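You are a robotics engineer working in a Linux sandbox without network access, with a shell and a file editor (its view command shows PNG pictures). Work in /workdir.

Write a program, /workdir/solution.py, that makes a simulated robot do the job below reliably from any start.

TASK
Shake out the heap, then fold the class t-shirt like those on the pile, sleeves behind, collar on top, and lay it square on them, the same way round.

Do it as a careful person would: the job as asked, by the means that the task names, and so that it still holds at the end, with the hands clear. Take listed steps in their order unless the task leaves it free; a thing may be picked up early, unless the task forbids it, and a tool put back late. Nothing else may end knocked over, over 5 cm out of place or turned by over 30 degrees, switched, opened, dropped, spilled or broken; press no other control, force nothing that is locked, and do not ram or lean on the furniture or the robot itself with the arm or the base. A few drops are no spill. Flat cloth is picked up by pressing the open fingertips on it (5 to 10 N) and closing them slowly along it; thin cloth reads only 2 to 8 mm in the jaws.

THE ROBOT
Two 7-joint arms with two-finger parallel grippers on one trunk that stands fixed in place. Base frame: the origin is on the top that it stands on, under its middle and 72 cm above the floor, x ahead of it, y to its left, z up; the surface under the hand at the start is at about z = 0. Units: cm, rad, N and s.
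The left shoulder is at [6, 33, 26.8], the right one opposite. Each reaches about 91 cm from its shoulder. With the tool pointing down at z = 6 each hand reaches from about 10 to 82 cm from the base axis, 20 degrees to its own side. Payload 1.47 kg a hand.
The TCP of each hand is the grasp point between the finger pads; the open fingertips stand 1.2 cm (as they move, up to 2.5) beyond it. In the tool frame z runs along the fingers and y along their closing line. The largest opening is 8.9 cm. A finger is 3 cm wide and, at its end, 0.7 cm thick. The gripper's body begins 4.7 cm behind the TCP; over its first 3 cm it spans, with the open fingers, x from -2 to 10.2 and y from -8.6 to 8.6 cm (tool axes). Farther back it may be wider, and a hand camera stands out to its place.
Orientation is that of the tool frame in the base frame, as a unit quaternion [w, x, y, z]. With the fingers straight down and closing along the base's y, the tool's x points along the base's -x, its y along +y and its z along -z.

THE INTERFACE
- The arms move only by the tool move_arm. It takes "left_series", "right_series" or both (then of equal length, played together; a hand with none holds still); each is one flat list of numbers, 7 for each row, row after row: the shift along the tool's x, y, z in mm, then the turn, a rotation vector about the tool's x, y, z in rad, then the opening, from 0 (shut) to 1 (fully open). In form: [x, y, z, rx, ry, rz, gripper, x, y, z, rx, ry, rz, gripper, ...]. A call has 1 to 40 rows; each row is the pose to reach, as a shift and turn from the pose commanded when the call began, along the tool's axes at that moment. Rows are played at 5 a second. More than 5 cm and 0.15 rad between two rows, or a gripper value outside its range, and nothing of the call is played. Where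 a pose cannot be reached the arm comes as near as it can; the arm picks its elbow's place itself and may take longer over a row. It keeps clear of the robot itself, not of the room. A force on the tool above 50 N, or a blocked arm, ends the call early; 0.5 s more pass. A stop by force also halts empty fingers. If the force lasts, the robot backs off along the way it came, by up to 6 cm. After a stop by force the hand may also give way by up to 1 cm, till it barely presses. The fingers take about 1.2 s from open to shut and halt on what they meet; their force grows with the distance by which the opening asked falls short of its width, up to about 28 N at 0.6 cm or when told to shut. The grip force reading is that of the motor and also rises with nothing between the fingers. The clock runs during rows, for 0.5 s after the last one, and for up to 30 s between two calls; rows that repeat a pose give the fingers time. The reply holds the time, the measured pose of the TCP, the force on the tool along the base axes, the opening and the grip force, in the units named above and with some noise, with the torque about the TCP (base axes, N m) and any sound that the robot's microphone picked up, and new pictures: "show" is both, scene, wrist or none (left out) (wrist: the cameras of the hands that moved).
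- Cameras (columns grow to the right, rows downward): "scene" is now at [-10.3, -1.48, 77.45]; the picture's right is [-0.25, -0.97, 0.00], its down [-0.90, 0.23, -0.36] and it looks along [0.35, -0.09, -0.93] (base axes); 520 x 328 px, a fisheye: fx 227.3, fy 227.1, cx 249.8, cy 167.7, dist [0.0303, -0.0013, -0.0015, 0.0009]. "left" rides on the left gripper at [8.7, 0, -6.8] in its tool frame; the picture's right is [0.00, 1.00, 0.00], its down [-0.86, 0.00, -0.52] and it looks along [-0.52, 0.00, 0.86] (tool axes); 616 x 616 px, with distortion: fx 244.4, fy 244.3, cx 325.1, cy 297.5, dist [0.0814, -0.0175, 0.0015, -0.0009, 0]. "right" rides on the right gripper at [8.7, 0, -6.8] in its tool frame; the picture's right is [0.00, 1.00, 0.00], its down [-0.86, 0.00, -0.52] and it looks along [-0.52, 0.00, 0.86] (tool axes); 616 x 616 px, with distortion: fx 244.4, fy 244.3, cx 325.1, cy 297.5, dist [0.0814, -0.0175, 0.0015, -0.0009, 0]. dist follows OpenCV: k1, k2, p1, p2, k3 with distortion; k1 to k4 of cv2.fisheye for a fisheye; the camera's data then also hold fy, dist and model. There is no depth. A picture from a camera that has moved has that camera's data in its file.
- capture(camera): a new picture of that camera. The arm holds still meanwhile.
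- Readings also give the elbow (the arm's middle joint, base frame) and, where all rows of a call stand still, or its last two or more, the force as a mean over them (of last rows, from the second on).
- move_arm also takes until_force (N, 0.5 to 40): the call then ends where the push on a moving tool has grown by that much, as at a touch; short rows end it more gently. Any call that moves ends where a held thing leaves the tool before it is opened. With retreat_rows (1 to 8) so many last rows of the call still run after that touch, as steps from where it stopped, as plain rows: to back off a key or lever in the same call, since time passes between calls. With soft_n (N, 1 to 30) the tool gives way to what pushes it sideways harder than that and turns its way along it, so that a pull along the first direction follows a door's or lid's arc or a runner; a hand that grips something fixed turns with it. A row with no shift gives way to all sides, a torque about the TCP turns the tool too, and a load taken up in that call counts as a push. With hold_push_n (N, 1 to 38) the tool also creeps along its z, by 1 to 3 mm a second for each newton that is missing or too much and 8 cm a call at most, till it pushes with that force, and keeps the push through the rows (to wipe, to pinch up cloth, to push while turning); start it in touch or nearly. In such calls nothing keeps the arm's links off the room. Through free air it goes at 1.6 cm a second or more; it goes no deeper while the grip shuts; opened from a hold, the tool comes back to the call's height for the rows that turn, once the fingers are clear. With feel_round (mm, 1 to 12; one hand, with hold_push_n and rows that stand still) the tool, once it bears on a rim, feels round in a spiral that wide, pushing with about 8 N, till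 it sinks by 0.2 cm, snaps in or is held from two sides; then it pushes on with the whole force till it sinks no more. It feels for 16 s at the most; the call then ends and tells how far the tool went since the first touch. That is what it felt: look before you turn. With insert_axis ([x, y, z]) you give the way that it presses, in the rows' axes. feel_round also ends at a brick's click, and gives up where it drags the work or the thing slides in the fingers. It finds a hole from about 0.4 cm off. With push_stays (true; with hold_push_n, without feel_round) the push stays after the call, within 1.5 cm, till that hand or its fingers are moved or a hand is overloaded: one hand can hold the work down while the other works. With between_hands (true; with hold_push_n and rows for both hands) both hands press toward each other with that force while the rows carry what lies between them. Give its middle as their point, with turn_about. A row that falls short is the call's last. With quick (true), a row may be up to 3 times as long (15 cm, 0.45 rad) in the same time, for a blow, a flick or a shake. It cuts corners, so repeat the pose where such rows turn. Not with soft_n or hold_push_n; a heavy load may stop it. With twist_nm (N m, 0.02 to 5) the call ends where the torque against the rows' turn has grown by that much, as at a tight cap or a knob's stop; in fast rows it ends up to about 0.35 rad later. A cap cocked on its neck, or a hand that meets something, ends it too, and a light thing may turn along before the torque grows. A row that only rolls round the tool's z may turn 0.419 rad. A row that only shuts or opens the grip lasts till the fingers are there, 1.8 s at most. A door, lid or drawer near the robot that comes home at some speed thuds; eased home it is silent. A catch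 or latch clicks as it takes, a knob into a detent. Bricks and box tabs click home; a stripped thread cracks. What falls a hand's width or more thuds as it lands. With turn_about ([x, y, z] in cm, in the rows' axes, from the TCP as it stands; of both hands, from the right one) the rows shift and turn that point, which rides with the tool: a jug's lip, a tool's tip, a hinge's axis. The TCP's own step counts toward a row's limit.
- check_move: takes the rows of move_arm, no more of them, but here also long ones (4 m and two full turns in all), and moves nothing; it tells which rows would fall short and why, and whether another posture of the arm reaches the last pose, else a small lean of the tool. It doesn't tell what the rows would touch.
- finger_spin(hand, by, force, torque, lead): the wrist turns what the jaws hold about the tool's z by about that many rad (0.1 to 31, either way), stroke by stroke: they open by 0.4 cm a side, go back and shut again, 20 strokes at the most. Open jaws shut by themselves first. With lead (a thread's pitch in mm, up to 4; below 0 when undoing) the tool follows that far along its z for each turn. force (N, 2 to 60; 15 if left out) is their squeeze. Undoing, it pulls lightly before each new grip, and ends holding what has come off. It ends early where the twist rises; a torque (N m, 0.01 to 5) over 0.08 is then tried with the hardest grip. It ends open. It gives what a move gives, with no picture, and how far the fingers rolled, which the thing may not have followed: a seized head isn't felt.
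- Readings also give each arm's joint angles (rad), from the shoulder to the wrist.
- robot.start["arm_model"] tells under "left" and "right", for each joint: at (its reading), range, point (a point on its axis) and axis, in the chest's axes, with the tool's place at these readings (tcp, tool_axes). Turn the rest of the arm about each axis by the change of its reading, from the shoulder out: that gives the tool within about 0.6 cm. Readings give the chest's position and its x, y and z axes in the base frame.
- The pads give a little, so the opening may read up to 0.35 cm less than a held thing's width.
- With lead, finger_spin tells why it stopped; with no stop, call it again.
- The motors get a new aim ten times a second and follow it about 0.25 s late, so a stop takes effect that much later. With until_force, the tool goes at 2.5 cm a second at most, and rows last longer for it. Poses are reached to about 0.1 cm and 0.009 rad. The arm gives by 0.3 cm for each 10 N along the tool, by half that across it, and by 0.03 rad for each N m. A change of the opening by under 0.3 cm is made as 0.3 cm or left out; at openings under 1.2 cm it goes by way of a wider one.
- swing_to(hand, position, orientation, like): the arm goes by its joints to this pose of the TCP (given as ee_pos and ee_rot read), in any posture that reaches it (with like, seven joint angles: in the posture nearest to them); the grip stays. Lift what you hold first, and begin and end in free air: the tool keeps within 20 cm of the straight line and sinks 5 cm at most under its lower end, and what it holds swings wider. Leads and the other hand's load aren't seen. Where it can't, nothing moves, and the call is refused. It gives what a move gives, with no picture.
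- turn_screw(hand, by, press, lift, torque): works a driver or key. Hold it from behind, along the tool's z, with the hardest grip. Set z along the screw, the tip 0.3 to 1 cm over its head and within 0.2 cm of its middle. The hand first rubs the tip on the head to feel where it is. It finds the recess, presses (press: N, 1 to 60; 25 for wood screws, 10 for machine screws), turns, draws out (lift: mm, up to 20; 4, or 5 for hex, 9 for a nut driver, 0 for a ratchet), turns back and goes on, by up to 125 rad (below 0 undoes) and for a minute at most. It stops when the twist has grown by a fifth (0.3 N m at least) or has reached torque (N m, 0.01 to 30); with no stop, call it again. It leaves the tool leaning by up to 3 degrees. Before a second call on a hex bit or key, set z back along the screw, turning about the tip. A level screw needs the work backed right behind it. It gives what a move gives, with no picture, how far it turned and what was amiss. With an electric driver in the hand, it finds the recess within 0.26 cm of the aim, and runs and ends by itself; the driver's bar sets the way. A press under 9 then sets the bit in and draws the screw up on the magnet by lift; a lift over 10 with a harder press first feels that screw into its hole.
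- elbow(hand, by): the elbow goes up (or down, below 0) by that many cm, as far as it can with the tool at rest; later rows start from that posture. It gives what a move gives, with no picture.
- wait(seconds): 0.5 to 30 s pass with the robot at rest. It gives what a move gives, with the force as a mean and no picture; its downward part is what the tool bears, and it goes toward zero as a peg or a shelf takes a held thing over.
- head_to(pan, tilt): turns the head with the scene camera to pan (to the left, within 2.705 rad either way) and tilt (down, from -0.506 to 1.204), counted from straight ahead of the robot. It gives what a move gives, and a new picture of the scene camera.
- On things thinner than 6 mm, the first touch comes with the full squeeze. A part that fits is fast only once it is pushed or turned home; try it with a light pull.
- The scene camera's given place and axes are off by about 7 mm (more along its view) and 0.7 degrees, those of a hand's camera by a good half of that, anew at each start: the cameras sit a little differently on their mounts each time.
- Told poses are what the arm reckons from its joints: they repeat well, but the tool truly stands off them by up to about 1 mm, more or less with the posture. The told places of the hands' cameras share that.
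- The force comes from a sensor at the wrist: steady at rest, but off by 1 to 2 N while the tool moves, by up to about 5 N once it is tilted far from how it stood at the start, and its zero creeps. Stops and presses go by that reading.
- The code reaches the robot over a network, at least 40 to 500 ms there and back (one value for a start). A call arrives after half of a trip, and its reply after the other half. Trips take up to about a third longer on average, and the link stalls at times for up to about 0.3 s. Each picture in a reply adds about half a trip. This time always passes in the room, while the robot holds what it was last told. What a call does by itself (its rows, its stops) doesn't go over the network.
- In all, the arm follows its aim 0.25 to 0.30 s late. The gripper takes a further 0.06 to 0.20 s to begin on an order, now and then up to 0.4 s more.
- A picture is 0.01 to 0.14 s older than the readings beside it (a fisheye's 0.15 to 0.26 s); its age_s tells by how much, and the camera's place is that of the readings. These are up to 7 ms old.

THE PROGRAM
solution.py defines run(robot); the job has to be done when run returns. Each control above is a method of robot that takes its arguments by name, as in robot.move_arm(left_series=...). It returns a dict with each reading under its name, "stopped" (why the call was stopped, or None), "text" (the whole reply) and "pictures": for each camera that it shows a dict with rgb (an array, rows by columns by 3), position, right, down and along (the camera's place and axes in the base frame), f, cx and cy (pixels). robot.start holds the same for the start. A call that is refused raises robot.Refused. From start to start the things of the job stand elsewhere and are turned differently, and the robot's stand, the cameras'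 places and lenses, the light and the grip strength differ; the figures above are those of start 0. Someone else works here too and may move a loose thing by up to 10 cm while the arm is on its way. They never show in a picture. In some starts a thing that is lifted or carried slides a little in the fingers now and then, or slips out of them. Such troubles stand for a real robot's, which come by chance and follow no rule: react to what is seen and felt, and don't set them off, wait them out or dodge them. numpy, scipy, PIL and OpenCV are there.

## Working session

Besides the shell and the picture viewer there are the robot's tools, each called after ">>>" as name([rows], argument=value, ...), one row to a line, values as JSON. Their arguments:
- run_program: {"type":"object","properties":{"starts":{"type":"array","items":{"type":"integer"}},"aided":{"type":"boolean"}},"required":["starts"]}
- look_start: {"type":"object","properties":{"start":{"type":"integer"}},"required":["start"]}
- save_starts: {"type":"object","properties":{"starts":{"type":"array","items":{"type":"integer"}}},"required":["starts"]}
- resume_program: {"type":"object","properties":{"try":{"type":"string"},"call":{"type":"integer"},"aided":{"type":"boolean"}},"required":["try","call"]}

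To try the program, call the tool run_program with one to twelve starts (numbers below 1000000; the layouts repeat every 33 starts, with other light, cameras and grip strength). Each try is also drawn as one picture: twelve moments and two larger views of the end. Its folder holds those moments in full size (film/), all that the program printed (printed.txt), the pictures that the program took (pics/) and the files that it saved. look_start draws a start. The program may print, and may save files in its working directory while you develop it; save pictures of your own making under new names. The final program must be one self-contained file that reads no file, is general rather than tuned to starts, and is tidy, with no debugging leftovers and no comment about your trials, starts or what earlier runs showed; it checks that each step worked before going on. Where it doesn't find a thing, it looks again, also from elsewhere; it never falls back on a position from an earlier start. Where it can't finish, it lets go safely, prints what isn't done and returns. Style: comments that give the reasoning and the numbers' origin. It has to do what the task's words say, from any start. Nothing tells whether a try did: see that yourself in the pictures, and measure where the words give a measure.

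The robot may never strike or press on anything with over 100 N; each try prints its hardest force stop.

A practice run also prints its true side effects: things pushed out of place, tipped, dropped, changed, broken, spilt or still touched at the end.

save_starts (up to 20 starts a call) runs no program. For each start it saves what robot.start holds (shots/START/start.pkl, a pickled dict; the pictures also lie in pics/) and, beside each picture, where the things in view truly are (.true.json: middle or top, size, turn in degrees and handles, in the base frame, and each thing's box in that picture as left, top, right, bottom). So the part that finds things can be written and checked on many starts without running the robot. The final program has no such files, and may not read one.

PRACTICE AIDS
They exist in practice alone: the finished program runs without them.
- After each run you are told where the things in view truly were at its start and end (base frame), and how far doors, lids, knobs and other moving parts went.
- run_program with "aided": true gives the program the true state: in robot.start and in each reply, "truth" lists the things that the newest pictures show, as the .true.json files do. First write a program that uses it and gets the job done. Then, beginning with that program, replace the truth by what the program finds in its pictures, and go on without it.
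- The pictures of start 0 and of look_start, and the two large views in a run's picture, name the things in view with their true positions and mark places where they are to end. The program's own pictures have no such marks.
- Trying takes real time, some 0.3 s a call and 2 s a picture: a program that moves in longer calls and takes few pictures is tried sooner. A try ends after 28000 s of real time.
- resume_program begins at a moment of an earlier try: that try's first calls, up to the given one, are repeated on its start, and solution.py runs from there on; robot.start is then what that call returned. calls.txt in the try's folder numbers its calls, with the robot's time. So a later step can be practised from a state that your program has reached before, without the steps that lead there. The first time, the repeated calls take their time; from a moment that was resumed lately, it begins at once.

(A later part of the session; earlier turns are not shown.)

```bash
cd /workdir; cat src/c_room.py
```

```text
# ---------------------------------------------------------------- the robot's bulk

# From the arm model: shoulder to elbow, elbow to wrist, and the wrist's offset from the hand's axis.
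UPPER_ARM, FOREARM, WRIST_OFFSET = 29.8, 35.1, 7.6
# Balls (tool axes, radius) that cover the fingers, the gripper's body, the camera and the flange.
HAND_BALLS = np.array([[0, 0, -1, 2.6], [0, 4.6, -7.5, 3.4], [0, -4.6, -7.5, 3.4], [7.5, 0, -7.5, 3.6], [0, 3, -13, 4.2],
                       [0, -3, -13, 4.2], [5, 0, -12, 3.4], [0, 0, -19, 5.0], [0, 0, -24.7, 5.2]])
# The head stands on a post, a bar along x some 10 cm up, and a thin mast that leans back.
MAST_LINE = np.poly1d([-0.22, 1.5])  # its x at a height
MAST_BALLS = np.array([[0, 0, 3, 4.8]] + [[x, 0, 9.5, 3.3] for x in (-8.5, -4, 0, 4.6)]
                      + [[MAST_LINE(z), 0, z, 2.4] for z in range(14, 72, 4)] + [[-16, 0, 79, 9]])
POST_RADIUS, PEDESTAL_RADIUS = 4.3, 6.5
# An elbow that is swivelled by this angle takes the arm's balls, from the wrist on, so far to the side.
SWIVEL, LAID_BACK = 0.9, np.array([6, 9.5, 13, 17, 21, 14])
# Parts of an arm's balls: the hand, all that swings about, the part round the shoulder, the pedestal.
ON_HAND, SWINGING, ON_BASE, ON_PEDESTAL = slice(0, 9), slice(0, 15), slice(15, None), slice(-3, None)


def wrist(hand, q):
    """The wrist's middle: it lies beside the hand's axis toward the shoulder, and swivels round it as the hand leans aside."""
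    end, down = flange(q), fingers(q)
    angle = bearing(hand, end)
    ahead, aside = (np.sum(q[..., LEAN] * way, -1) for way in (along(angle), left_of(along(angle))))
    # The straighter the hand stands on the forearm, the farther it swivels.
    pitch = sum(elbow_up(hand, end - at_height(WRIST_OFFSET * along(angle), 0))) - 1.72 - ahead
    outward = at_height(along(angle - 0.7 * np.arctan2(aside, np.sin(np.clip(pitch, 0.2, np.pi / 2)))), 0)
    return end - WRIST_OFFSET * unit(outward - down * np.sum(outward * down, -1, keepdims=True))


def elbow_up(hand, place):
    """The upper arm's slope and the elbow's inner angle, with the elbow up and the wrist at a place."""
    off = place - SHOULDER[hand]
    span = np.linalg.norm(off, axis=-1) + 1e-9
    bend = np.arccos(np.clip((UPPER_ARM ** 2 + span ** 2 - FOREARM ** 2) / (2 * UPPER_ARM * span), -1, 1))
    inner = np.arccos(np.clip((UPPER_ARM ** 2 + FOREARM ** 2 - span ** 2) / (2 * UPPER_ARM * FOREARM), -1, 1))
    return np.arcsin(off[..., 2] / span) + bend, inner


def posture(hand, q, swivel=0.0):
    """Both sets of joint angles for a pose, roughly, and the elbow's height; the constants are the links' cranks.

    swivel turns the elbow about the line from shoulder to wrist: above zero to the back when the arm points inward.
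    """
    joint, angle = wrist(hand, q), -SIDES[hand] * bearing(hand, flange(q))  # the left arm reads as a mirrored right one
    slope, inner = elbow_up(hand, joint)
    turned = Rotation.from_rotvec(-swivel * unit(joint - SHOULDER[hand]) * [1, -SIDES[hand], 1])
    upper, third = (turned.apply(at_height(along(angle) * np.cos(rise), np.sin(rise))) for rise in (slope, slope + 0.177))
    fourth, bend = turned.apply(at_height(left_of(along(angle)), 0)), np.pi - inner + 0.4
    pitch = np.pi / 2 - bend + slope + 0.177 - q[LEAN] @ along(bearing(hand, flange(q)))
    sets = []
    for sign in (1, -1):
        second = at_height(left_of(unit(sign * third[:2])), 0)
        sets.append([heading(sign * third), sign * np.arccos(third[2]), np.arctan2(np.cross(third, second) @ fourth, second @ fourth),
                     bend, swivel, pitch, SIDES[hand] * roll(hand, q) - 0.7 * swivel])
    return np.array(sets), SHOULDER[hand][2] + UPPER_ARM * upper[2]


def arm_balls(hand, q):
    """Balls (x, y, z, radius) over an arm with its elbow up."""
    (tcp, axes), shoulder, joint = tool_frame(q), SHOULDER[hand], wrist(hand, q)
    outward, slope = along(bearing(hand, joint)), elbow_up(hand, joint)[0]
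    elbow = shoulder + UPPER_ARM * at_height(outward * np.cos(slope)[..., None], np.sin(slope))
    aside = at_height(left_of(outward), 0)
    links = [joint + (elbow - joint) * t for t in (0, 0.25, 0.5, 0.75, 1)] + [elbow + (shoulder - elbow) / 3]
    # The shoulder's housing bulges to the sides.
    links += [shoulder + (elbow - shoulder) * t + aside * b for t, b in ((1 / 3, 5), (1 / 3, -5), (0, 3.5), (0, -3.5))]
    links += [np.broadcast_to(at_height(shoulder, z), tcp.shape) for z in (17, 9, 2)]
    radii = np.r_[HAND_BALLS[:, 3], 5.5, 5.5, 6, 6, 7, 7, [7.5] * 4, [PEDESTAL_RADIUS] * 3]
    middles = np.concatenate([tcp[..., None, :] + HAND_BALLS[:, :3] @ np.swapaxes(axes, -1, -2), np.stack(links, -2)], -2)
    return np.concatenate([middles, np.broadcast_to(radii[:, None], middles.shape[:-1] + (1,))], -1).astype(np.float32)


def gap(balls, others):
    """The least distance between two sets of balls."""
    a, b = balls[..., :3], np.swapaxes(others[..., :3], -1, -2).astype(np.float32)
    squares = np.sum(a * a, -1, keepdims=True) + np.sum(b * b, -2, keepdims=True) - 2 * (a @ b)
    return ((np.sqrt(np.abs(squares)) - others[..., None, :, 3].astype(np.float32)).min(-1) - balls[..., 3]).min(-1)


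def past_mast(hand, q, balls, shifts=0.0):
    """The gap between the mast and an arm, which keeps 3.8 cm more to its sides than its balls tell."""
    back = -SIDES[hand] * left_of(along(bearing(hand, flange(q))))[..., None, :] @ np.eye(2, 4)
    arm = balls[..., ON_HAND.stop:SWINGING.stop, :]
    sides = [arm + np.reshape(shifts + bulge, (-1, 1)) * back for bulge in (3.8, -3.8)]
    return gap(np.concatenate(sides, -2).astype(np.float32), MAST_BALLS)


def reaching(hand, q):
    """The poses with the fingers swung outward where the upright hand would not get that far."""
    lack = np.linalg.norm(wrist(hand, q) - SHOULDER[hand], axis=-1) - (UPPER_ARM + FOREARM - 6)
    tilt = np.clip(lack / 20, 0, np.interp(q[..., Z], [1, 10], [0.25, 0.7]))  # 1 rad gains about 20 cm
    return changed(q, lean=q[..., LEAN] + tilt[..., None] * along(bearing(hand, q)))


# ---------------------------------------------------------------- the table

def is_cloth(colours):
    """The shirts are teal, with far less red than green; wood, robot and print have more."""
    return colours[..., 0] < -0.25


class Table:
    """The table's top as a rectangle, and which of its sides have something higher beside them."""

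    OVERHANG = 3.0  # a counter's slab may stand out over the table by about 2 cm

    def __init__(self, views):
        """views: (picture of the head camera, balls of the robot as it stood)."""
        grid = Grid((0, 0), 110, 1.0)
        points = at_height(grid.xy, 0)
        # The robot stands on the table, so the strips beside its mast show the table's colour.
        sample = (np.abs(grid.xy[..., 0]) < 12) & (np.abs(np.abs(grid.xy[..., 1]) - 15) < 6)
        wood, shown, bright = (np.zeros(sample.shape) for _ in range(3))
        for pic, balls in views:
            colours, seen = log_colours(pic, points)
            seen &= ~behind(pic["position"], points, balls) & ~ndimage.binary_dilation(is_cloth(colours), iterations=3)
            if np.count_nonzero(sample & seen) < 30:
                continue
            usual = np.median(colours[sample & seen], 0)
            off, glaring = colours - usual, usual[0] + usual[2] > np.log(235)  # then the red is cut off, and tells little
            wood += seen & np.all(np.abs(off) < [0.07 + 0.13 * glaring, 0.1, 0.45], -1)
            bright += seen & (off[..., 2] > -0.2)
            shown += seen
        known = shown > 0
        labels, _ = ndimage.label(ndimage.binary_opening(wood > 0.4 * shown, np.ones((3, 3))))
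        places, is_top = grid.xy[known], (np.isin(labels, labels[sample]) & (labels > 0))[known]
        angle = max(np.arange(0, np.pi / 2, 0.05), key=lambda a: self.fit(places[::5], is_top[::5], a)[0])
        angle = max(angle + np.arange(-0.04, 0.045, 0.008), key=lambda a: self.fit(places, is_top, a)[0])
        self.normals = along(angle + np.arange(4) * np.pi / 2)
        self.limits = self.fit(places, is_top, angle)[1]
        self.walls = []
        beyond = places @ self.normals.T - self.limits
        for side in range(4):
            abreast, out = np.delete(beyond, side, 1).max(1) < -3, beyond[:, side]
            # Floor and cupboard fronts are dark. A higher top is bright, and from the head it
            # appears some 15 cm farther out than it stands.
            band = abreast & (out > 12) & (out < 30)
            if band.any() and np.mean(bright[known][band] > 0) > 0.7:
                self.walls.append(side)
                # Only a narrow dark gap parts it from the table, and its colour may be much the same.
                for back in np.arange(-10, 0, 0.5):
                    strip = abreast & (np.abs(out - back) < 0.5)
                    if np.count_nonzero(strip) > 15 and is_top[strip].mean() < 0.55:
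                        self.limits[side] += back
                        break

    @staticmethod
    def fit(places, is_top, angle):
        """The sides, one after the other, go where they take in most table and least else."""
        out = places @ along(angle + np.arange(4) * np.pi / 2).T
        votes, limits = np.where(is_top, 1.0, -1.0), np.full(4, 28.0)
        for side in list(range(4)) * 2:
            inside = np.all(np.delete(out - limits, side, 1) < 0, 1)
            sums = np.cumsum(np.histogram(out[inside, side], np.arange(0, 150, 0.5), weights=votes[inside])[0])
            limits[side] = 0.5 * (np.argmax(sums) + 1)
        return votes[np.all(out < limits, 1)].sum(), limits

    def inside(self, xy):
        """Distance to the nearest edge, below zero off the table."""
        return (self.limits - np.asarray(xy)[..., :2] @ self.normals.T).min(-1)

    def onto(self, xy):
        """The nearest place where the fingertips still stand on the table."""
        return xy - np.maximum(xy @ self.normals.T - self.limits + 2, 0) @ self.normals

    def from_walls(self, xy):
        distances = self.limits - self.OVERHANG - np.asarray(xy)[..., :2] @ self.normals.T
        return distances[..., self.walls].min(-1, initial=99.0)


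# ---------------------------------------------------------------- finding room

class Frame:
    """A place and heading on the table, or arrays of them; local points are (ahead, to the left, up)."""

    def __init__(self, origin, angle):
        self.origin, self.angle = np.asarray(origin, float)[..., :2], np.asarray(angle, float)

    def __getitem__(self, which):
        return Frame(self.origin[which], self.angle[which])

    def place(self, local):
        local = np.asarray(local, float)
        spread = (...,) + (None,) * (local.ndim - 1) + (slice(None),)
        ahead = along(self.angle)[spread]
        xy = self.origin[spread] + ahead * local[..., :1] + left_of(ahead) * local[..., 1:2]
        return xy if local.shape[-1] == 2 else at_height(xy, local[..., 2])

    def local(self, xy):
        off, ahead = np.asarray(xy, float)[..., :2] - self.origin, along(self.angle)
        return np.stack([off @ ahead, off @ left_of(ahead)], -1)

    def ways(self, local):
        """The hands' local ways in the base frame."""
        turned = Frame(0 * self.origin, self.angle)
        return {h: facing(h, pose(self.place(way[:, TIP]), way[:, TURN] + self.angle[..., None],
                                  turned.place(way[:, LEAN]), way[:, OPENING])) for h, way in local.items()}


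class Pile:
    """The top of the pile; its frame lies in the middle and heads toward the collar."""

    def __init__(self, frame, length, width, height):
        self.frame, self.length, self.width, self.height = frame, length, width, height

    def outside(self, xy):
        """Distance from the pile's outline, below zero over the pile."""
        off = np.abs(self.frame.local(xy)) - [self.length / 2, self.width / 2]
        return np.linalg.norm(np.maximum(off, 0), axis=-1) + np.minimum(off.max(-1), 0)

    def hides(self, eye, points):
        """Which points lie under or behind the pile, seen from the eye; its lower shirts may stand out 1 cm."""
        rays = (eye - points) / (eye[2] - points[..., 2:])
        return np.any([self.outside(points + rays * np.maximum(z - points[..., 2:], 0)) < 1.2
                       for z in np.linspace(0, self.height, 4)], 0)


class Room:
    """Margins in cm: above zero, a hand or a piece of cloth has room where it is to go."""

    def __init__(self, table):
        self.table, self.pile = table, None

    def for_arm(self, hand, q, balls, folded):
        radius, bottom = balls[..., 3], balls[..., 2] - balls[..., 3]
        # Over a wall the edge is free from 22 cm up; farther in, things may stand up to 42 cm.
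        wall = self.table.from_walls(balls) - radius + np.interp(bottom, [20, 24, 34, 40, 44], [0, 10, 15, 16, 60])
        below = bottom
        if self.pile:
            beside, above = np.maximum(self.pile.outside(balls), 0), np.maximum(balls[..., 2] - self.pile.height, 0)
            below = np.minimum(below, np.hypot(beside, above) - radius)
        joint = wrist(hand, q)
        span, inward = np.linalg.norm(joint - SHOULDER[hand], axis=-1), -SIDES[hand] * bearing(hand, joint)
        # With the wrist behind the mast, the elbow can be laid back to get round it, which turns the last joint
        # on by 0.6 rad; it is better not to need that.
        mast = np.arctan2(SHOULDER["left"][1], MAST_LINE(joint[..., 2]) - SHOULDER[hand][0])
        laid_back = np.minimum.reduce([past_mast(hand, q, balls, LAID_BACK), 70 * (inward - mast) - 3,
                                       20 * (2.3 + SIDES[hand] * roll(hand, q)), np.minimum(-10 - flange(q)[..., 0], 1.5)])
        return [wall[..., SWINGING].min(-1), below[..., 1:ON_HAND.stop].min(-1),
                gap(balls[..., ON_HAND, :], MAST_BALLS) - 0.7, np.maximum(past_mast(hand, q, balls), laid_back),
                gap(balls[..., ON_HAND, :], balls[..., ON_BASE.start + 2:, :]) + 1,
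                np.minimum(UPPER_ARM + FOREARM - 2.5 - span, span - folded),  # 2.5 cm short of a stretched arm
                30 * np.minimum(3.5 - inward, 1.6 + inward),  # the first joint ends at 3.05 rad, the third helps it on
                20 * (2.85 - np.abs(roll(hand, q))),  # the last joint's range
                20 * (1.2 - np.linalg.norm(q[..., LEAN], axis=-1))]

    def for_arms(self, ways, folded=13.7):
        """The margins of each kind, along the last axis; a hand that is left out counts as parked.

        folded: how near the wrist gets to the shoulder before the arm, with its elbow up, meets itself.
        """
        balls = {h: arm_balls(h, way) for h, way in ways.items()}
        margins = [margin for h, way in ways.items() for margin in self.for_arm(h, way, balls[h], folded)]
        for h in ways:
            parked = np.array([[*SHOULDER[OTHER[h]][:2], z, r] for z, r in ((5, 7), (16, 7), (27, 11), (37, 12))])
            margins.append(gap(balls[h][..., SWINGING, :], balls.get(OTHER[h], parked)) - 1.5)  # move_arm's own distance
        return np.stack(np.broadcast_arrays(*margins), -1)

    def for_sliding(self, xy):
        """Cloth that is pushed along flat keeps on the table and off the walls, the robot's feet and the pile."""
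        gaps = np.minimum.reduce([self.table.from_walls(xy) + Table.OVERHANG - 1, self.pile.outside(xy) - 0.5,
                                  np.linalg.norm(xy, axis=-1) - POST_RADIUS]
                                 + [np.linalg.norm(xy - SHOULDER[h][:2], axis=-1) - PEDESTAL_RADIUS for h in HANDS])
        # Brushing past does no harm, but what it is pushed against crumples it.
        return 1.5 + np.minimum(np.minimum(gaps, 4 * gaps), self.table.inside(xy) + 2)

    def for_hanging(self, xy):
        """Hanging cloth also meets the bar under the mast, and it swings."""
        from_bar = np.hypot(xy[..., 0] - np.clip(xy[..., 0], -7.5, 3.5), xy[..., 1]) - 4.5
        margins = [self.table.from_walls(xy) + Table.OVERHANG - 1, self.pile.outside(xy) - 4,
                   np.minimum(from_bar, 4 * from_bar)]  # the bar is narrow, but cloth cannot pass through it
        return np.minimum.reduce(margins + [np.linalg.norm(xy - SHOULDER[h][:2], axis=-1) - 7 for h in HANDS])

    def for_laying(self, xy):
        on_table = self.table.inside(xy) + 2
        return np.minimum(self.for_hanging(xy), np.minimum(on_table, 3 * on_table) - 1)

    def for_stage(self, frames, options):
        """The best margin among options, each {hand: local way}."""
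        return np.max([self.for_arms({h: reaching(h, way) for h, way in frames.ways(option).items()}).min((-1, -2))
                       for option in options], 0)

    def best_frame(self, fit, heart, stages, middle, within, cost, enough=4.0):
        """Where a piece of work has most room at least cost; its local point heart lies near middle.

        fit gives the cloth's margin for frames; each stage is a list of options for the hands.
        """
        def rate(frames):
            penalty, margin = cost(frames), np.minimum(fit(frames), enough)
            for count, options in zip([1000] + [300] * len(stages), stages):
                keep = np.argsort(penalty - margin, kind="stable")[:count]
                frames, penalty = frames[keep], penalty[keep]
                margin = np.minimum(margin[keep], self.for_stage(frames, options))
            order = np.argsort(penalty - margin, kind="stable")
            return frames[order], margin[order]

        def spread(middles, angles, shifts, turns):
            off = np.stack(np.meshgrid(shifts, shifts, turns, indexing="ij"), -1).reshape(-1, 3)
            angles = (angles[:, None] + off[:, 2]).ravel()
            return Frame((middles[:, None] + off[:, :2]).reshape(-1, 2) - Frame((0, 0), angles).place(heart), angles)

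        frames, _ = rate(spread(np.array([middle[:2]], float), np.zeros(1),
                                np.arange(-within, within + 1, 4.0), np.arange(0, 2 * np.pi, np.pi / 12)))
        frames, margin = rate(spread(frames[:8].place(heart), frames.angle[:8], [-1.4, 0, 1.4], [-0.1, -0.05, 0, 0.05, 0.1]))
        return frames[0], float(margin[0])


def ease(ways, margins, give, enough):
    """Bends the hands' ways smoothly till they have enough room; returns them and the price of the bending.

    give: for each pose, the shift and rise (cm), the turn, and the lean toward the camera's side and
    across it (rad) that are each worth 1 cm of room.
    """
    seed = np.array(list(ways.values()))
    count, ahead = seed.shape[1], along(seed[..., TURN])
    shift, rise, turn, pitch, side = np.broadcast_to(give, (count, 5)).T[..., None]
    kinds = [pose(shift * [1, 0, 0]), pose(shift * [0, 1, 0]), pose(rise * UP), pose(turn=turn[:, 0]),
             pose(lean=pitch * ahead), pose(lean=side * left_of(ahead))]
    moves = np.array([kind * only[:, None, None] for kind in kinds if kind.any() for only in np.eye(len(ways))])
    knots = min(count, 8)
    bumps = np.exp(-(np.linspace(0, knots - 1, count)[:, None] - np.arange(knots)) ** 2)

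    def bent(amounts):
        return seed + np.einsum("mhsd,sm->hsd", moves, bumps @ amounts.reshape(knots, -1))

    def lack(plans):
        return np.maximum(enough - margins(dict(zip(ways, np.moveaxis(plans, -3, 0)))), 0)

    def slopes(amounts):
        # A pose's room depends on that pose alone, so one trial for each kind of move serves all poses.
        lacks = lack(bent(amounts) + 0.03 * np.r_[0 * moves[:1], moves])
        by_knot = np.einsum("msg,sk->sgkm", (lacks[1:] - lacks[0]) / 0.03, bumps)
        return np.vstack([by_knot.reshape(-1, len(amounts)), np.eye(len(amounts))])

    amounts = optimize.least_squares(lambda a: np.r_[lack(bent(a)).ravel(), a], np.zeros(knots * len(moves)),
                                     slopes, max_nfev=14, ftol=0.02).x
    return dict(zip(ways, bent(amounts))), float(np.sum(amounts ** 2) / knots)
```

```bash
cd /workdir; cat src/e_eyes.py src/f_open.py
```

```text
# ---------------------------------------------------------------- looking about

def patch(back, front, half):
    """Points over a rectangle in a frame."""
    return np.array([(a, b) for a in np.linspace(back, front, 7) for b in np.linspace(-half, half, 7)])


class Eyes(Hands):
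    def in_the_way(self, *hands):
        """The mast below the head, the arms' pedestals and these arms, with 1.5 cm for the model's error."""
        arms = [arm_balls(h, self.where(h)) + [0, 0, 0, 1.5] if h in hands else arm_balls(h, self.where(h))[ON_PEDESTAL]
                for h in HANDS]
        return np.concatenate(arms + [MAST_BALLS[MAST_BALLS[:, 2] < 58]])

    def look_round(self, turn=0.0):
        """Three pictures with the head bent down as far as it goes cover the whole table."""
        pans = (2.2, 0.0, -2.2) if self.now["head pan, tilt"][0] > 0 else (-2.2, 0.0, 2.2)
        pictures = {pan: self.call("head_to", pan=pan + turn, tilt=1.2)["pictures"]["scene"] for pan in pans}
        return [(pictures[pan], self.in_the_way(*HANDS)) for pan in (0.0, -2.2, 2.2)]

    def cloth_on_table(self, sights):
        """The points of every piece of cloth that the head's pictures show on the table, but for a known pile."""
        view = View(sights, (0, 0), height=3.0, half=84.0, cell=0.5, pile=self.room.pile)
        return [view.grid.xy[piece] for piece in view.pieces(self.room.table.inside(view.grid.xy) > -4)]

    def viewpoint(self, points, hands, level=0.0):
        """The hand, and its pose, whose camera shows most of points; and the share that it shows."""
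        points, middle, best = at_height(points, level), points.mean(0), (-np.inf, None, None, 0.0)
        shifts = np.r_[[[0, 0]], 7 * along(QUARTERS), 14 * along(QUARTERS + np.pi / 4), 21 * along(QUARTERS)]
        poses = np.array([pose(at_height(middle + shift - 3 * along(turn), z + level), turn, opening=PINCH_SPAN)
                          for shift in shifts for z in (23, 33) for turn in EIGHTHS])
        forward = along(poses[:, TURN])
        eyes = poses[:, TIP] + at_height(8.7 * forward, 6.8 + FINGER)
        rays = points - eyes[:, None]
        ahead = np.sum(rays[..., :2] * forward[:, None], -1) / -rays[..., 2]
        aside = np.sum(rays[..., :2] * left_of(forward)[:, None], -1) / -rays[..., 2]
        in_field = (ahead < 0.34) & (ahead > -0.66) & (np.abs(aside) < 0.9)  # tangents of the field above the fingers
        slant = np.hypot(ahead, aside).mean(1)
        blocks = self.in_the_way(*self.holding)
        for hand in hands:
            now, own = self.where(hand), facing(hand, poses[:, None])[:, 0]
            cost = (0.15 * slant + 0.002 * own[:, Z] + 0.01 * np.abs(own - now)[:, TURN]
                    + 0.0005 * np.linalg.norm((own - now)[:, TIP], axis=1))
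            usable = np.flatnonzero(self.margins({hand: own}).min(-1) > 1.5)
            for k in usable[np.argsort(cost[usable] - in_field[usable].mean(1))][:25]:
                share = np.mean(in_field[k] & ~behind(eyes[k], points, blocks))
                if share - cost[k] > best[0]:
                    best = (share - cost[k], hand, own[k], share)
        return best[1:]

    def photograph(self, hand, q):
        self.travel({hand: q})
        return self.picture(hand)

    def look(self, expected, level=0.5, whole=True, needed=True):
        """The shirt from above, near the expected points, as a View with its mask and points."""
        sights, wanted, middle, pile = [], expected, expected.mean(0), self.room.pile
        for _ in range(3):
            hand, q, share = self.viewpoint(wanted, [h for h in HANDS if h not in self.holding])
            if share < 0.3 and (sights or not hand):
                break
            sights.append((self.photograph(hand, q), self.in_the_way(OTHER[hand])))
            view = View(sights, middle, level, half=40.0, pile=pile)
            pieces = view.pieces(self.room.table.inside(view.grid.xy) > -8)
            if not pieces and not needed:
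                return None
            if not pieces:
                raise Setback("the shirt is not where it was expected")
            nearness = np.exp(-np.sum((view.grid.xy - middle) ** 2, -1) / 400)
            view.of(max(pieces, key=lambda piece: nearness[piece].sum()))
            # Where the cloth runs out of the picture, another one is taken.
            beyond = (ndimage.distance_transform_edt(~view.mask) < 3) & ~view.seen & (pile.outside(view.grid.xy) > 2.5)
            if not whole or view.area(beyond) < 2:
                break
            wanted = view.grid.xy[(ndimage.distance_transform_edt(~beyond) < 16) & ~view.seen][::40]
        if not sights:
            raise Setback("no hand can be brought over the shirt")
        return view

    def overhead(self, middle):
        """A hand, and its pose for a picture of a pile that stands there."""
        hand, q, _ = self.viewpoint(middle + 14 * along(np.arange(12) * np.pi / 6), HANDS, level=3.0)
        if not hand:
            raise Setback("no hand can be brought over the pile")
        return hand, q

    def height_by_sight(self, first, hand, middle):
        """A second picture, a hand's width from the first: the top lies at the height where they agree."""
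        q, spots = self.where(hand), Grid(middle, 7.0, 0.2).xy
        steps = [{hand: q + pose([at_height(9 * along(angle), 0)])} for angle in q[TURN] + QUARTERS[1::2]]
        second = self.photograph(hand, self.choose(steps, tries=0)[1][hand][0])

        def agreement(z):
            a, b = (log_colours(pic, at_height(spots, z))[0].reshape(-1, 3) for pic in (first, second))
            return np.corrcoef((a - a.mean(0)).ravel(), (b - b.mean(0)).ravel())[0, 1]

        return max(np.arange(1, 16, 0.2), key=agreement)

    def height_by_touch(self, pile):
        """Sight is up to 2 cm out, which is too much for laying cloth on the pile."""
        spot = pile.frame.place([[0, 0, pile.height + 0.5]])
        _, ways, room = self.choose([{h: facing(h, pose(spot, turn))} for h in HANDS for turn in EIGHTHS], give=AT_PINCH)
        if room < -1:
            return pile.height + 1
        self.touch_down(at_row(ways, 0))
        return self.where(*ways)[Z] if self.now["stopped"] else pile.height

    @staticmethod
    def top_view(pic, middle, height):
        """The piece of cloth nearest to a place, seen as lying at a height; None if the picture shows none."""
        view = View([(pic, ())], middle, height)
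        pieces = view.pieces()
        if not pieces:
            return None
        return view.of(min(pieces, key=lambda piece: np.linalg.norm(view.grid.xy[piece].mean(0) - middle)))

    def measure_pile(self, middle, height=None):
        """The pile near a place; None if what lies there is no square thing with a print."""
        for _ in range(3):
            hand, q = self.overhead(middle)
            pic = self.photograph(hand, q)
            level = height or self.height_by_sight(pic, hand, middle)
            view = self.top_view(pic, middle, level)
            if not view:
                return None
            centre, angle, length, width = box(view.points)
            if np.linalg.norm(centre - middle) < 5 and view.seen[ndimage.binary_dilation(view.mask, iterations=2)].all():
                if view.area(hull(view.mask)) < 0.88 * length * width or not view.shows_print():
                    return None
                # The print is on the chest, so it lies toward the fold and away from the collar.
                if (view.picture.mean(0) - centre) @ along(angle) > 0:
                    angle += np.pi
                pile = Pile(Frame(centre, wrap(angle)), length, width, level)
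                if not height:
                    # Everything in the picture scales with its distance from the camera.
                    self.room.pile, eye = pile, pic["position"]
                    height = self.height_by_touch(pile)
                    scale = (eye[2] - height) / (eye[2] - level)
                    pile = Pile(Frame(eye[:2] + scale * (centre - eye[:2]), wrap(angle)), scale * length, scale * width, height)
                return pile
            middle = view.points.mean(0)
        return None

    def survey(self):
        """Draws the arms in, then finds the table and the pile; returns the head's pictures."""
        self.go({h: way[1:] for h, way in self.rows_through(
            {h: self.route(h, self.where(h), self.parked(h), 43) for h in HANDS}).items()}, step=8, quick=True)
        self.set_elbows({h: self.where(h) for h in HANDS})
        for turn in (0.0, 0.4, -0.4):
            sights = self.look_round(turn)
            self.room = Room(Table(sights))
            # The pile is the squarest piece of cloth.
            for points in sorted(self.cloth_on_table(sights), key=lambda points: -len(points) / np.prod(box(points)[2:])):
                self.room.pile = self.measure_pile(points.mean(0))
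                if self.room.pile:
                    return sights
            self.travel({})
        raise Setback("no pile of folded shirts is to be seen")


# ---------------------------------------------------------------- opening the shirt out

# Tracks as (ahead, height) in a frame: what hangs is laid down behind hands that sink as fast as they advance.
DRAW = np.array([(-2.0, 47.0), (30.0, 12.0)])  # 50 cm: from a sleeve's tip to the far corner of the hem
DROP = np.array([(-2.0, 39.0), (32.0, 2.0)])  # a shirt taken just anywhere hangs 25 to 45 cm
# From the sleeves' tips it hangs 31 cm. Its hem is first dragged by 3 cm, so that it does not roll under.
SPREAD = np.array([(-10.0, 40.0), (-3.0, 31.0), (8.0, 23.0), (29.0, 1.8)])
SPAN, HEM = 41.0, 27.0  # between pinches at the sleeves' tips, and at the hem's corners
INSET = 1.6  # a pinch lies this far inside the cloth's edge
# How far the outline of shoulders and collar stands above the line between the sleeves' tips, at even steps along it.
SHOULDER_LINE = np.array([3.6, 5.3, 6.6, 8, 9, 9.1, 8.5, 9.1, 9, 8, 6.6, 5.3, 3.6])
ON_CLOTH = 0.1  # the height of one layer
IN_OR_OUT = [(a, b) for a in (0, np.pi) for b in (0, np.pi)]
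ANY_WAY = [(a, b) for a in QUARTERS for b in QUARTERS]


def beside(track, aside=0.0, turn=0.0):
    """A track as a local way."""
    return pose([(ahead, aside, z) for ahead, z in track], turn)


def abreast(track, half, side, turns):
    """Local ways of both hands, the left one on the given side; turns count from facing each other."""
    return {h: beside(track, s * side * half, turn - s * side * np.pi / 2) for (h, s), turn in zip(SIDES.items(), turns)}


def swing(start, goal):
    """Ways of two hands with cloth between them: they rise first, and their distance changes evenly."""
    shares, risen = np.array([0, 0.25, 0.5, 0.75, 1]), [0.5, 0.8, 1, 1, 1]
    spans = [(poses["left"] - poses["right"])[:2] for poses in (start, goal)]
    angles = heading(spans[0]) + shares * wrap(heading(spans[1]) - heading(spans[0]))
    halves = np.interp(shares, [0, 1], np.linalg.norm(spans, axis=1))[:, None] / 2 * along(angles)
    ways = {h: resampled([start[h], goal[h]], shares) for h in HANDS}
    middles = (ways["left"] + ways["right"])[:, :2] / 2
    return {h: changed(ways[h], tip=at_height(middles + s * halves, np.interp(risen, [0, 1], [start[h][Z], goal[h][Z]])))
            for h, s in SIDES.items()}


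def chord(points, angle, apart):
    """The line between the cloth's corners to either side of a heading, as a frame across it; and its length."""
    left, right = (corner(points, along(angle + turn))[0] for turn in (apart, -apart))
    return Frame((left + right) / 2, heading(left - right) - np.pi / 2), np.linalg.norm(left - right)


def usable(plans):
    """Of {side: (margin, plan)}, the plans with the best first; leaning hands win back up to 3.5 cm of margin."""
    sides = sorted(plans, key=lambda side: -plans[side][0])
    return {side: plans[side][1] for side in sides if side == sides[0] or plans[side][0] > -3.5}


class Opener(Eyes):
    def __init__(self, robot):
        super().__init__(robot)
        self.zone, self.drawing, self.spreading = None, {}, {}
        self.fresh_starts = 0

    def find_zone(self):
        """The middle of the widest free part of the table that both hands can work on."""
        grid = Grid((0, 0), 70, 2.0)
        free = self.room.for_laying(grid.xy) > 0
        for hand in HANDS:
            q = pose(at_height(grid.xy, 7), bearing(hand, grid.xy))
            free &= self.room.for_arms({hand: q}).min(-1) > -5
        return grid.xy[np.unravel_index(np.argmax(ndimage.distance_transform_edt(free)), free.shape)]

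    def hanging_at(self, ahead):
        """A cost for frames: the lack of room for a shirt that hangs across them there."""
        line = [(ahead, aside) for aside in np.linspace(-16, 16, 7)]
        return lambda frames: np.maximum(1 - self.room.for_hanging(frames.place(line)).min(-1), 0)

    def place_for(self, cloth, stages, cost, pinched=()):
        """The frame in the zone where cloth, given by local points, and the stages of the hands have most room.

        Cloth may hang a little over the table's edge, but not at the points that are to be pinched.
        """
        def fit(frames):
            firm = self.room.table.inside(frames.place(np.reshape(pinched, (-1, 2)))).min(-1, initial=99.0)
            return np.minimum(self.room.for_laying(frames.place(cloth)).min(-1) + 1, firm - 3)

        return self.room.best_frame(fit, cloth.mean(0), stages, self.zone, 20, cost)

    def plan_opening(self, hem_sides):
        """Places for spreading, by the side that the left hand is on; it has to get at the hem on one of hem_sides."""
        plans = {}
        for side in (1, -1):
            at_hem = side if side in hem_sides else -side
            stages = [[abreast(finer(SPREAD, 2), SPAN / 2, side, turns) for turns in IN_OR_OUT],
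                      [abreast([(INSET, ON_CLOTH)], HEM / 2, at_hem, turns) for turns in IN_OR_OUT]]
            frame, margin = self.place_for(np.r_[patch(-3, 15, 15), patch(15, 31, 22)], stages, self.hanging_at(-8),
                                           [(a, s * b) for a, b in ((1, HEM / 2), (28, SPAN / 2)) for s in (1, -1)])
            plans[side] = (margin - (at_hem != side), frame)
        self.spreading = usable(plans)
        side, frame = next(iter(self.spreading.items()))
        for hand, s in SIDES.items():
            # Best drawn toward the side where the hand will be when the shirt is spread.
            toward = frame.angle + s * side * np.pi / 2
            stages = [[{hand: beside(finer(DRAW, 2), turn=turn)} for turn in QUARTERS],
                      [{hand: beside(DRAW[1:], turn=turn), OTHER[hand]: beside([(-6, ON_CLOTH), (1, ON_CLOTH)], turn=other)}
                       for turn in QUARTERS[::2] for other in QUARTERS[1::2]]]
            self.drawing[hand] = self.place_for(patch(-9, 32, 8), stages, lambda frames: np.abs(wrap(frames.angle - toward)))[0]

    def grips(self, hand, tip, outward, inset=INSET):
        """One-pose ways that pinch a corner, each with a cost: the jaws take it best closing along the way out."""
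        place = self.room.table.onto(tip - inset * outward)
        moved, place = np.linalg.norm(tip - place) - inset, at_height([place], ON_CLOTH)
        return [(facing(hand, pose(place, heading(outward) + turn)), 1.2 * np.cos(turn) ** 2 + 0.5 * moved) for turn in EIGHTHS]

    def take_corner(self, corners, inward, inset=INSET, span=PINCH_SPAN):
        """Pinches one of the corners, the first if there is room, with a free hand; returns that hand."""
        options, costs = zip(*[({hand: way}, cost + 1.5 * rank) for hand in HANDS if hand not in self.holding
                               for rank, place in enumerate(corners) for way, cost in self.grips(hand, *place, inset)])
        _, ways, room = self.choose(options, costs, AT_PINCH)
        if room < -1:
            raise Setback("no hand has room at the shirt's corner")
        self.pinch(ways, span, inward)
        return next(iter(ways))

    def draw_out(self, hand, track):
        """Shakes the hanging shirt and lays it out lengthwise, so that what hung lowest lies farthest back."""
        frame, track = self.drawing[hand], np.vstack([(track[0, 0], DRAW[0, 1] + 2), finer(track, 4)])
        options = [frame.ways({hand: beside(track, turn=turn)}) for turn in EIGHTHS]
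        # With its camera away from the far end, the hand leaves most room for the other one.
        way = self.choose(options, 0.5 * (1 - np.cos(EIGHTHS)))[1][hand]
        self.travel({hand: way[0]}, height=DRAW[0, 1] + 6)
        self.shake(along(frame.angle))
        self.move({hand: way[1:]})

    def take_diagonal(self, view):
        """What hangs lowest is a true corner; hung by that, the lowest is the corner diagonally across."""
        angle = box(view.points)[1]
        ends = [corner(view.points, along(angle + turn)) for turn in QUARTERS[[0, 2, 1, 3]]]
        first, self.fresh_starts = self.fresh_starts % 4, self.fresh_starts + 1  # another end each time
        hand = self.take_corner(ends[first:] + ends[:first], view.points.mean(0), inset=2.5, span=4.0)
        self.draw_out(hand, DROP)
        for _ in range(3):
            frame, held = self.drawing[hand], self.where(hand)
            if held[Z] > DROP[1, 1] + 2:
                self.move({hand: changed(held, tip=frame.place([DROP[1, 0], 0, DROP[1, 1]]))})
            self.let_go(hand)
            view = self.look(frame.place(patch(0, 34, 10)))
            hand = self.take_corner([farthest(view.points, frame.place([60, 0]))], view.points.mean(0))
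            self.draw_out(hand, DRAW)
            frame = self.drawing[hand]
            view = self.look(frame.place(patch(-12, 14, 9)), whole=False, needed=False)
            if view and frame.local(view.points)[:, 0].min() < 3:
                points = view.points[frame.local(view.points)[:, 0] < 15]
                self.take_corner([farthest(points, frame.place([40, 0]))], points.mean(0))
                return
        raise Setback("the shirt does not hang out to its full length")

    def spreading_ways(self, now, side):
        """From the hands' poses now to the shirt stretched and laid down; and the room on those ways."""
        frame, line = self.spreading[side], (now["left"] - now["right"])[:2]
        options = []
        for turns in ANY_WAY:
            wide = frame.ways(abreast(finer(SPREAD, 2), SPAN / 2, side, turns))
            slack = {h: changed(wide[h][0], tip=frame.place(way[0, TIP]))
                     for h, way in abreast(SPREAD[:1], min(np.linalg.norm(line), SPAN - 7) / 2, side, turns).items()}
            options.append(joined(swing(now, slack), wide))
        # A hand that turns otherwise than the line between the hands twists its corner.
        swung = wrap(frame.angle + side * np.pi / 2 - heading(line))
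        return self.choose(options, [0.3 * sum(abs(ways[h][-1, TURN] - now[h][TURN] - swung) for h in HANDS) for ways in options])[1:]

    def spread(self, sides):
        """Stretches the shirt between the hands, shakes it and lays it down, on the first of sides that has room.

        Returns the view of it, the frame that it was laid in, and where the hands let go.
        """
        for side in sides:
            ways, room = self.spreading_ways({h: self.where(h) for h in HANDS}, side)
            if room > -2:
                frame = self.spreading[side]
                self.lay_down(ways, frame)
                return self.look(frame.place(patch(-4, 31, 21))), frame, [way[-1, :2] for way in ways.values()]
        raise Setback("there is no room to lift the shirt with both hands")

    def lay_down(self, ways, frame):
        """Plays ways that begin with a swing and go on along a track, stretching and shaking the shirt between."""
        self.move(at_row(ways, slice(5)))
        ways = self.stretch(at_row(ways, slice(5, None)))
        self.shake(along(frame.angle))
        self.move(at_row(ways, slice(1, None)))
        self.let_go(*HANDS)

    def take_sleeves(self, view, tips):
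        """Pinches the sleeves' tips; returns the side on which to spread the shirt print up, None without room."""
        middle, plans = view.points.mean(0), []
        for pair in (tips, tips[::-1]):
            options, costs = zip(*[({"left": left, "right": right}, left_cost + right_cost)
                                   for left, left_cost in self.grips("left", *pair[0])
                                   for right, right_cost in self.grips("right", *pair[1])])
            _, ways, room = self.choose(options, costs, AT_PINCH)
            grips = at_row(ways, 0)
            # The shirt comes to lie as it lies now if the left hand stays on the same side of it.
            taken = np.sign(left_of((pair[0][0] + pair[1][0]) / 2 - middle) @ (pair[0][0] - pair[1][0]))
            for side in self.spreading if room > -1 else ():
                onward, way_room = self.spreading_ways(grips, side)
                if way_room > -1.8:
                    print_up = (side == taken) == view.shows_print(4)
                    plans.append((min(room, way_room, 1) - 1.5 * crossed(ways) + 5 * print_up, side, joined(ways, onward)))
        if not plans:
            return None
        _, side, ways = max(plans, key=lambda plan: plan[0])
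        self.pinch(ways, inward=middle)
        return side

    def sleeve_tips(self, points, to_collar):
        """They lie farthest out at 70 degrees from the way to the collar; a hand, 5 cm thick, has to get at them."""
        points = points[self.room.table.from_walls(points) > 3.5]
        return [corner(points, along(to_collar + turn)) for turn in (1.22, -1.22)] if len(points) else None

    def find_sleeves(self, view):
        """The sleeves' tips, if the outline between two corners is that of the shoulders."""
        points, found = view.points[::3], []
        for angle in np.arange(36) * np.pi / 18:
            line, span = chord(points, angle, 1.2)
            heights = edges(line.local(points)[:, ::-1], np.linspace(-0.4, 0.4, len(SHOULDER_LINE)) * span)[1]
            misfit = np.mean(np.abs(heights - SHOULDER_LINE) + 0.35 * np.abs(heights - heights[::-1])) + 0.15 * abs(span - SPAN - 3.5)
            if misfit < 2.5:
                found.append((misfit, line))
        if not found:
            return None
        line = min(found, key=lambda entry: entry[0])[1]
        return self.sleeve_tips(view.points[line.local(view.points)[:, 0] > -6], line.angle)

    @staticmethod
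    def guess_sleeves(view, frame, held):
        """Where the sleeves' tips would be if the shirt was spread by a sleeve and the far corner of its hem.

        It trails its other sleeve, which lies nearer to the hem's corner: so they are that tip and the far end.
        """
        tip = corner(view.points, -along(frame.angle))
        far_end = max(held, key=lambda place: np.linalg.norm(place - tip[0]))
        near = view.points[np.linalg.norm(view.points - far_end, axis=1) < 6]
        return [farthest(near, view.points.mean(0)), tip] if len(near) else None

    @staticmethod
    def find_hem(view):
        """A straight edge of the hem's length with square corners, as a frame toward the collar and that length."""
        points, found = view.points, []
        for angle in np.arange(24) * np.pi / 12 if view.area(view.mask) > 1.2 * HEM ** 2 else ():
            edge, length = chord(points, angle, 0.75 * np.pi)
            local = edge.local(points)
            if not HEM - 3 < length < HEM + 4.7 or local[:, 0].max() < 16:
                continue
            outline = edges(local[:, ::-1], np.linspace(-0.42, 0.42, 13) * length)[0]
            sides = np.abs(edges(local, (3, 6, 9)) * [[-1], [1]] - length / 2)
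            # A hem may bulge, but has no notch like a side under its sleeve; one of its corners may lie folded.
            if -3.3 < outline.min() and outline.max() < 0.9 and sides.max(1).min() < 2.5 and sides.max() < 5.5:
                found.append((np.abs(outline).mean() + sides.mean() + 0.2 * abs(length - HEM - 3.5), edge, length))
        return min(found, key=lambda hem: hem[0])[1:] if found else None
```

```bash
cd /workdir; cat src/g_lay.py src/h_fold.py
```

```text
# ---------------------------------------------------------------- laying it flat

# Tracks for the hem. The first pose is for shaking; then the collar is brought to the table, which it meets
# at the frame's origin, and the shirt is laid down over 39 cm. Far out the hands cannot be held so high:
# there the shirt hangs down beside the table and is drawn up over its edge.
FROM_ABOVE = np.array([(6, 44.3), (-2, 43.3), (1, 39.3), (10, 30.3), (19, 21.3), (39, 0.5)])
OVER_EDGE = np.array([(18, 44.3), (6, 41.3), (-4, 30.3), (-4, 26.3), (8, 19.3), (39, 0.5)])
HALF_SHIRT = np.array([(2, 4), (4, 14), (6, 17.5), (8, 21), (15, 19), (15, 15), (21, 15), (27, 15), (33, 15), (39, 15), (39, 5)])
BODY = (41.9, 31.8)  # the shirt's length, and its width below the sleeves
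SLEEVE = 14.0  # from the line of a side's fold to the sleeve's end
SHIRT = np.r_[HALF_SHIRT, HALF_SHIRT * [1, -1], patch(5, 37, 9)]  # its points as it is laid


def squared(points, frame, first=0.15, last=0.85):
    """The frame set on the cloth's rear edge and along its middle line; and the cloth's length and width.

    The middle line is taken between these shares of its length.
    """
    local = frame.local(points)
    stations = local[:, 0].min() + np.ptp(local[:, 0]) * np.linspace(first, last, 9)
    right, left = edges(local, stations)
    slope, offset = np.polyfit(stations, (left + right) / 2, 1)
    frame, width = Frame(frame.place([0, offset]), frame.angle + np.arctan(slope)), np.median(left - right)
    back, front = edges(frame.local(points)[:, ::-1], np.linspace(-0.4, 0.4, 9) * width)
    return Frame(frame.place([np.nanmedian(back), 0]), frame.angle), np.nanmax(front) - np.nanmedian(back), width


def tuck(start, inward, high, beyond=0.0):
    """A local way that folds cloth under along the ridge in the pinch.

    The hand rises at 45 degrees over the part that stays, till the rest hangs free. It comes back the same way,
    so the rest is laid down first. At the end the fingers lean, so that the ridge falls outward when let go.
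    """
    heights = high * np.array([0, 0.25, 0.5, 0.75, 1, 0.8, 0.6, 0.4, 0.25, 0.12, 0])
    return_share = np.clip(np.arange(-4, 7) / 6, 0, 1)
    xy = start + np.outer(heights - beyond * return_share, inward)
    z = np.maximum(heights + 0.3 * return_share, np.r_[ON_CLOTH, [0.9] * 10])
    return pose(at_height(xy, z), heading(inward) + np.pi / 2, np.outer(0.3 * np.minimum(1.5 * return_share, 1), inward))


def either_way(first, second, apart=False):
    """The options of giving two local ways to the hands; if they work close together, with the cameras outward."""
    turns = [[np.pi * (along(way[0, TURN]) @ (other - way)[0, :2] > 0)] if apart else [0, np.pi]
             for way, other in ((first, second), (second, first))]
    return [dict(zip(hands, (first + pose(turn=a), second + pose(turn=b))))
            for hands in (HANDS, HANDS[::-1]) for a in turns[0] for b in turns[1]]


class Layer(Opener):
    def __init__(self, robot):
        super().__init__(robot)
        self.laying, self.lays = {}, 0

    def plan_laying(self):
        """Places for the shirt to lie flat and be folded, by the side that the left hand is on as it is laid."""
        half = self.room.pile.width / 2 - 1
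        # The folds as they will lie in the frame of a lay, by the lowest and the highest pose of the hands.
        folds = [either_way(*(tuck((a, s * half), (0, -s), SLEEVE)[[0, 4]] for a in (3.5, 38))) for s in (1, -1)]
        folds.append(either_way(*(tuck((22, s * (half - 1.5)), (-1, 0), 19)[[0, 4]] for s in (1, -1)), apart=True))
        pinched = [(a, s * b) for a, b in ((4.5, half), (39, HEM / 2)) for s in (1, -1)]

        def plan(side, track):
            def cost(frames):
                over_table = self.room.table.inside(frames.place([(-3, b) for b in np.linspace(-11, 11, 5)])).max(-1) + 0.5
                return self.hanging_at(-3)(frames) + (track is OVER_EDGE) * np.maximum(over_table, 0)

            stages = [[abreast(track, HEM / 2, side, turns) for turns in IN_OR_OUT]]
            frame, margin = self.place_for(SHIRT, stages + folds, cost, pinched)
            return margin - cost(frame), (frame, track)

        self.laying = usable({side: max(plan(side, FROM_ABOVE), plan(side, OVER_EDGE), key=lambda found: found[0])
                              for side in (1, -1)})

    def lay_by_hem(self, edge, length):
        """Lifts the shirt by the corners of its hem, shakes it and lays it down; returns the frame, None without room.

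        The same face stays up: turned over, the hem would lie doubled where the fingers held it.
        """
        half, options, frames = length / 2 - 1.9, [], []
        corners = edge.local(self.room.table.onto(edge.place([(INSET, half), (INSET, -half)])))
        for side, (frame, track) in self.laying.items():
            for turns in IN_OR_OUT:
                start = abreast([(corners[:, 0].max(), ON_CLOTH)], half, -side, turns)
                start = edge.ways({h: changed(way, tip=[way[0, 0], np.clip(way[0, 1], *corners[::-1, 1]), ON_CLOTH])
                                   for h, way in start.items()})
                slack = frame.ways(abreast(track[:1], min(np.ptp(corners[:, 1]), HEM) / 2 - 0.5, side, turns))
                lay = joined(slack, frame.ways(abreast(finer(track, 2), HEM / 2, side, turns)))
                for h in HANDS:
                    lay[h] = changed(lay[h], turn=start[h][0, TURN] + wrap(lay[h][0, TURN] - start[h][0, TURN]))
                ways = joined(start, swing(at_row(start, 0), at_row(lay, 0)), at_row(lay, slice(1, None)))
                options.append({h: facing(h, way) for h, way in ways.items()})
                frames.append(frame)
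        k, ways, room = self.choose(options, give=from_pinch(len(options[0]["left"])))
        if room < -2.5:
            return None
        self.pinch(ways, inward=edge.place([15, 0]))
        self.lay_down(at_row(ways, slice(1, None)), frames[k])
        return frames[k]

    def lies_flat(self, view, laid):
        """The shirt's frame on its hem and its width, if it lies as it was laid, smooth and with the print up."""
        hem = self.find_hem(view)
        if not hem or abs(wrap(hem[0].angle - laid.angle - np.pi)) > 0.4 or not view.shows_print():
            return None
        self.lays += 1
        frame, length, width = squared(view.points, hem[0], 0.08, 0.5)
        right, left = edges(frame.local(view.points), np.linspace(0.05, 0.85, 17) * length)
        outer = np.array([left, -right]) - width / 2
        # A doubled sleeve does no harm: it falls open when it hangs. A pleat in the body makes it shorter or narrower;
        # the more often it has been laid, the more of that is put up with.
        whole = np.abs(outer[:, :10]).max() < 2.5 and outer[:, 10:].min() > -4
        smooth = np.abs(np.subtract([length, width], BODY)).max() < min(0.8 + 0.6 * self.lays, 3.0)
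        if whole and smooth and abs(frame.local(view.picture)[:, 1].mean()) < 2.5:
            return frame, width
        return None

    def lay_flat(self, view):
        """From any heap to the shirt lying flat with its print up; returns the view, and what lies_flat gives.

        Spread by its sleeves, the shirt has a straight hem; laid by that, it lies flat.
        """
        guess, covered, by_sleeves = None, 0.0, 0
        for _ in range(8):
            hem, tips = self.find_hem(view), self.find_sleeves(view)
            # With a corner of the hem folded in, or with the print down, it is better taken by the sleeves first.
            if hem and (by_sleeves or not tips or (hem[1] > HEM + 1.5 and view.shows_print(4))):
                laid = self.lay_by_hem(*hem)
                if laid:
                    view, by_sleeves = self.look(laid.place(SHIRT)), 0
                    flat = self.lies_flat(view, laid)
                    if flat:
                        return view, *flat
                tips = self.find_sleeves(view) or self.sleeve_tips(view.points, laid.angle + np.pi if laid else hem[0].angle)
            side = by_sleeves < 3 and (tips or guess) and self.take_sleeves(view, tips or guess)
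            by_sleeves += 1
            if not side:
                self.take_diagonal(view)
                covered, by_sleeves = 0.0, 0
            view, frame, held = self.spread([side] if side else self.spreading)
            # As long as each spreading opens it further, there is no need to begin anew.
            guess = self.guess_sleeves(view, frame, held) if view.area(view.mask) > 1.08 * covered else None
            covered = view.area(view.mask)
        raise Setback("the shirt does not come to lie flat")


# ---------------------------------------------------------------- folding

# Soft cloth that is turned over by its edge stays doubled where the fingers held it. So each fold is pinched
# along its own line instead, and what lies beyond is tucked under.
SIDE_SPAN = 3.5
DEEP_SPAN = 6.0  # so wide a pinch raises a ridge that takes in the layers below
SIDE_INSET = 1.9  # such a pinch lies this far inside the side, so that all of the 3 cm wide fingers is on cloth
ROUNDING = 1.5  # the pile's top is seen this much shorter and narrower than its rounded sides stand
SHORTENING = 1.9  # hanging by its fold on the way to the pile, the packet draws this much more cloth into the bend


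def straight(stations, places):
    """How far places lie at most from a straight line over stations."""
    return np.abs(places - np.polyval(np.polyfit(stations, places, 1), stations)).max() if np.isfinite(places).all() else np.inf


def collar_middle(points, picture):
    """The second coordinate midway between the collar's tips, which stand 5 cm to either side of the print."""
    guide = picture[:, 1].mean()
    shoulders = [points[np.abs(points[:, 1] - guide - b) < 3.3] for b in (5.3, -5.3)]
    tips = [part[part[:, 0] > part[:, 0].max() - 0.5, 1].mean() if len(part) else guide for part in shoulders]
    return np.clip(np.mean(tips), guide - 1, guide + 1)


class Folder(Layer):
    def tuck_under(self, frame, options, span):
        """Pinches with both hands and plays the option, of local tucks, that has most room."""
        _, ways, room = self.choose([frame.ways(option) for option in options], give=from_pinch(11), enough=1.5, tries=8)
        if room < -2:
            raise Setback("the hands have no room to fold the shirt")
        self.pinch(ways, span, lifted=at_row(ways, 1))
        self.move(at_row(ways, slice(2, 5)), step=3)
        self.move(at_row(ways, slice(5, None)), step=2)
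        self.let_go(*HANDS, span=span)

    def fold_side(self, view, frame, side, at_hem, at_collar):
        """Tucks one side under with its sleeve; returns the view of the shirt.

        The pinches lie at_hem from the other side's edge, and at_collar from the middle of the collar.
        """
        for _ in range(2):
            local = frame.local(view.points) * [1, side]
            back, top = np.percentile(local[:, 0], [1, 100])
            collar = collar_middle(local, frame.local(view.picture) * [1, side])
            lines = np.array([np.mean(edges(local, back + np.array([3, 5, 7]))[0]) + at_hem, collar + at_collar])
            # The fingers, 3 cm wide, stand just inside the hem, and inside the shoulder's slope.
            ends = edges(local[:, ::-1], lines + [0, SIDE_SPAN / 2])
            starts = np.array([(ends[0, 0] + 2, side * lines[0]), (ends[1, 1] - 1.7, side * lines[1])])
            if not np.isfinite(starts).all():
                break
            starts = frame.local(self.room.table.onto(frame.place(starts)))
            self.tuck_under(frame, either_way(*(tuck(start, (0, -side), SLEEVE) for start in starts)), SIDE_SPAN)
            view = self.look(frame.place(patch(back, top, 16)), level=0.8)
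            if not view.shows_print():
                break
            stations = np.linspace(back + 3, top - 6, 12)
            other, folded = edges(frame.local(view.points) * [1, side], stations)
            if straight(stations, folded) < 1.2 and abs(np.mean((folded - other)[:4]) - at_hem) < 2:
                return view
        raise Setback("a side of the shirt does not stay folded under")

    def fold_in_half(self, view, frame):
        """Tucks the lower half under the chest; returns where the packet should lie, heading toward its fold."""
        frame, length, _ = squared(view.points, frame)
        fold = length - self.room.pile.length - ROUNDING - SHORTENING
        right, left = np.mean(edges(frame.local(view.points), fold + np.array([-1, 0, 1])), 1)
        # A doubled hem falls open by up to 2.5 cm; at the end the packet is drawn straight by 1 cm.
        ways = [tuck((fold, b), (1, 0), max(fold, 18.5), 1.0) for b in (left - SIDE_INSET, right + SIDE_INSET)]
        self.tuck_under(frame, either_way(*ways, apart=True), DEEP_SPAN)
        return Frame(frame.place([(length + fold) / 2 - 3, 0]), frame.angle + np.pi)

    def fold(self, view, frame, width):
        # While the halves hang, the tucked sides fall open by 1 cm each at the hem and by 1.5 cm at the shoulders,
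        # so the strip is made that much too narrow. The second tuck draws the first fold out by 0.8 cm.
        half = self.room.pile.width / 2
        view = self.fold_side(view, frame, 1, width / 2 + half - 1.0, half - 1.6)
        view = self.fold_side(view, frame, -1, 2 * half - 1.4, half - 0.8)
        return self.fold_in_half(view, frame)
```

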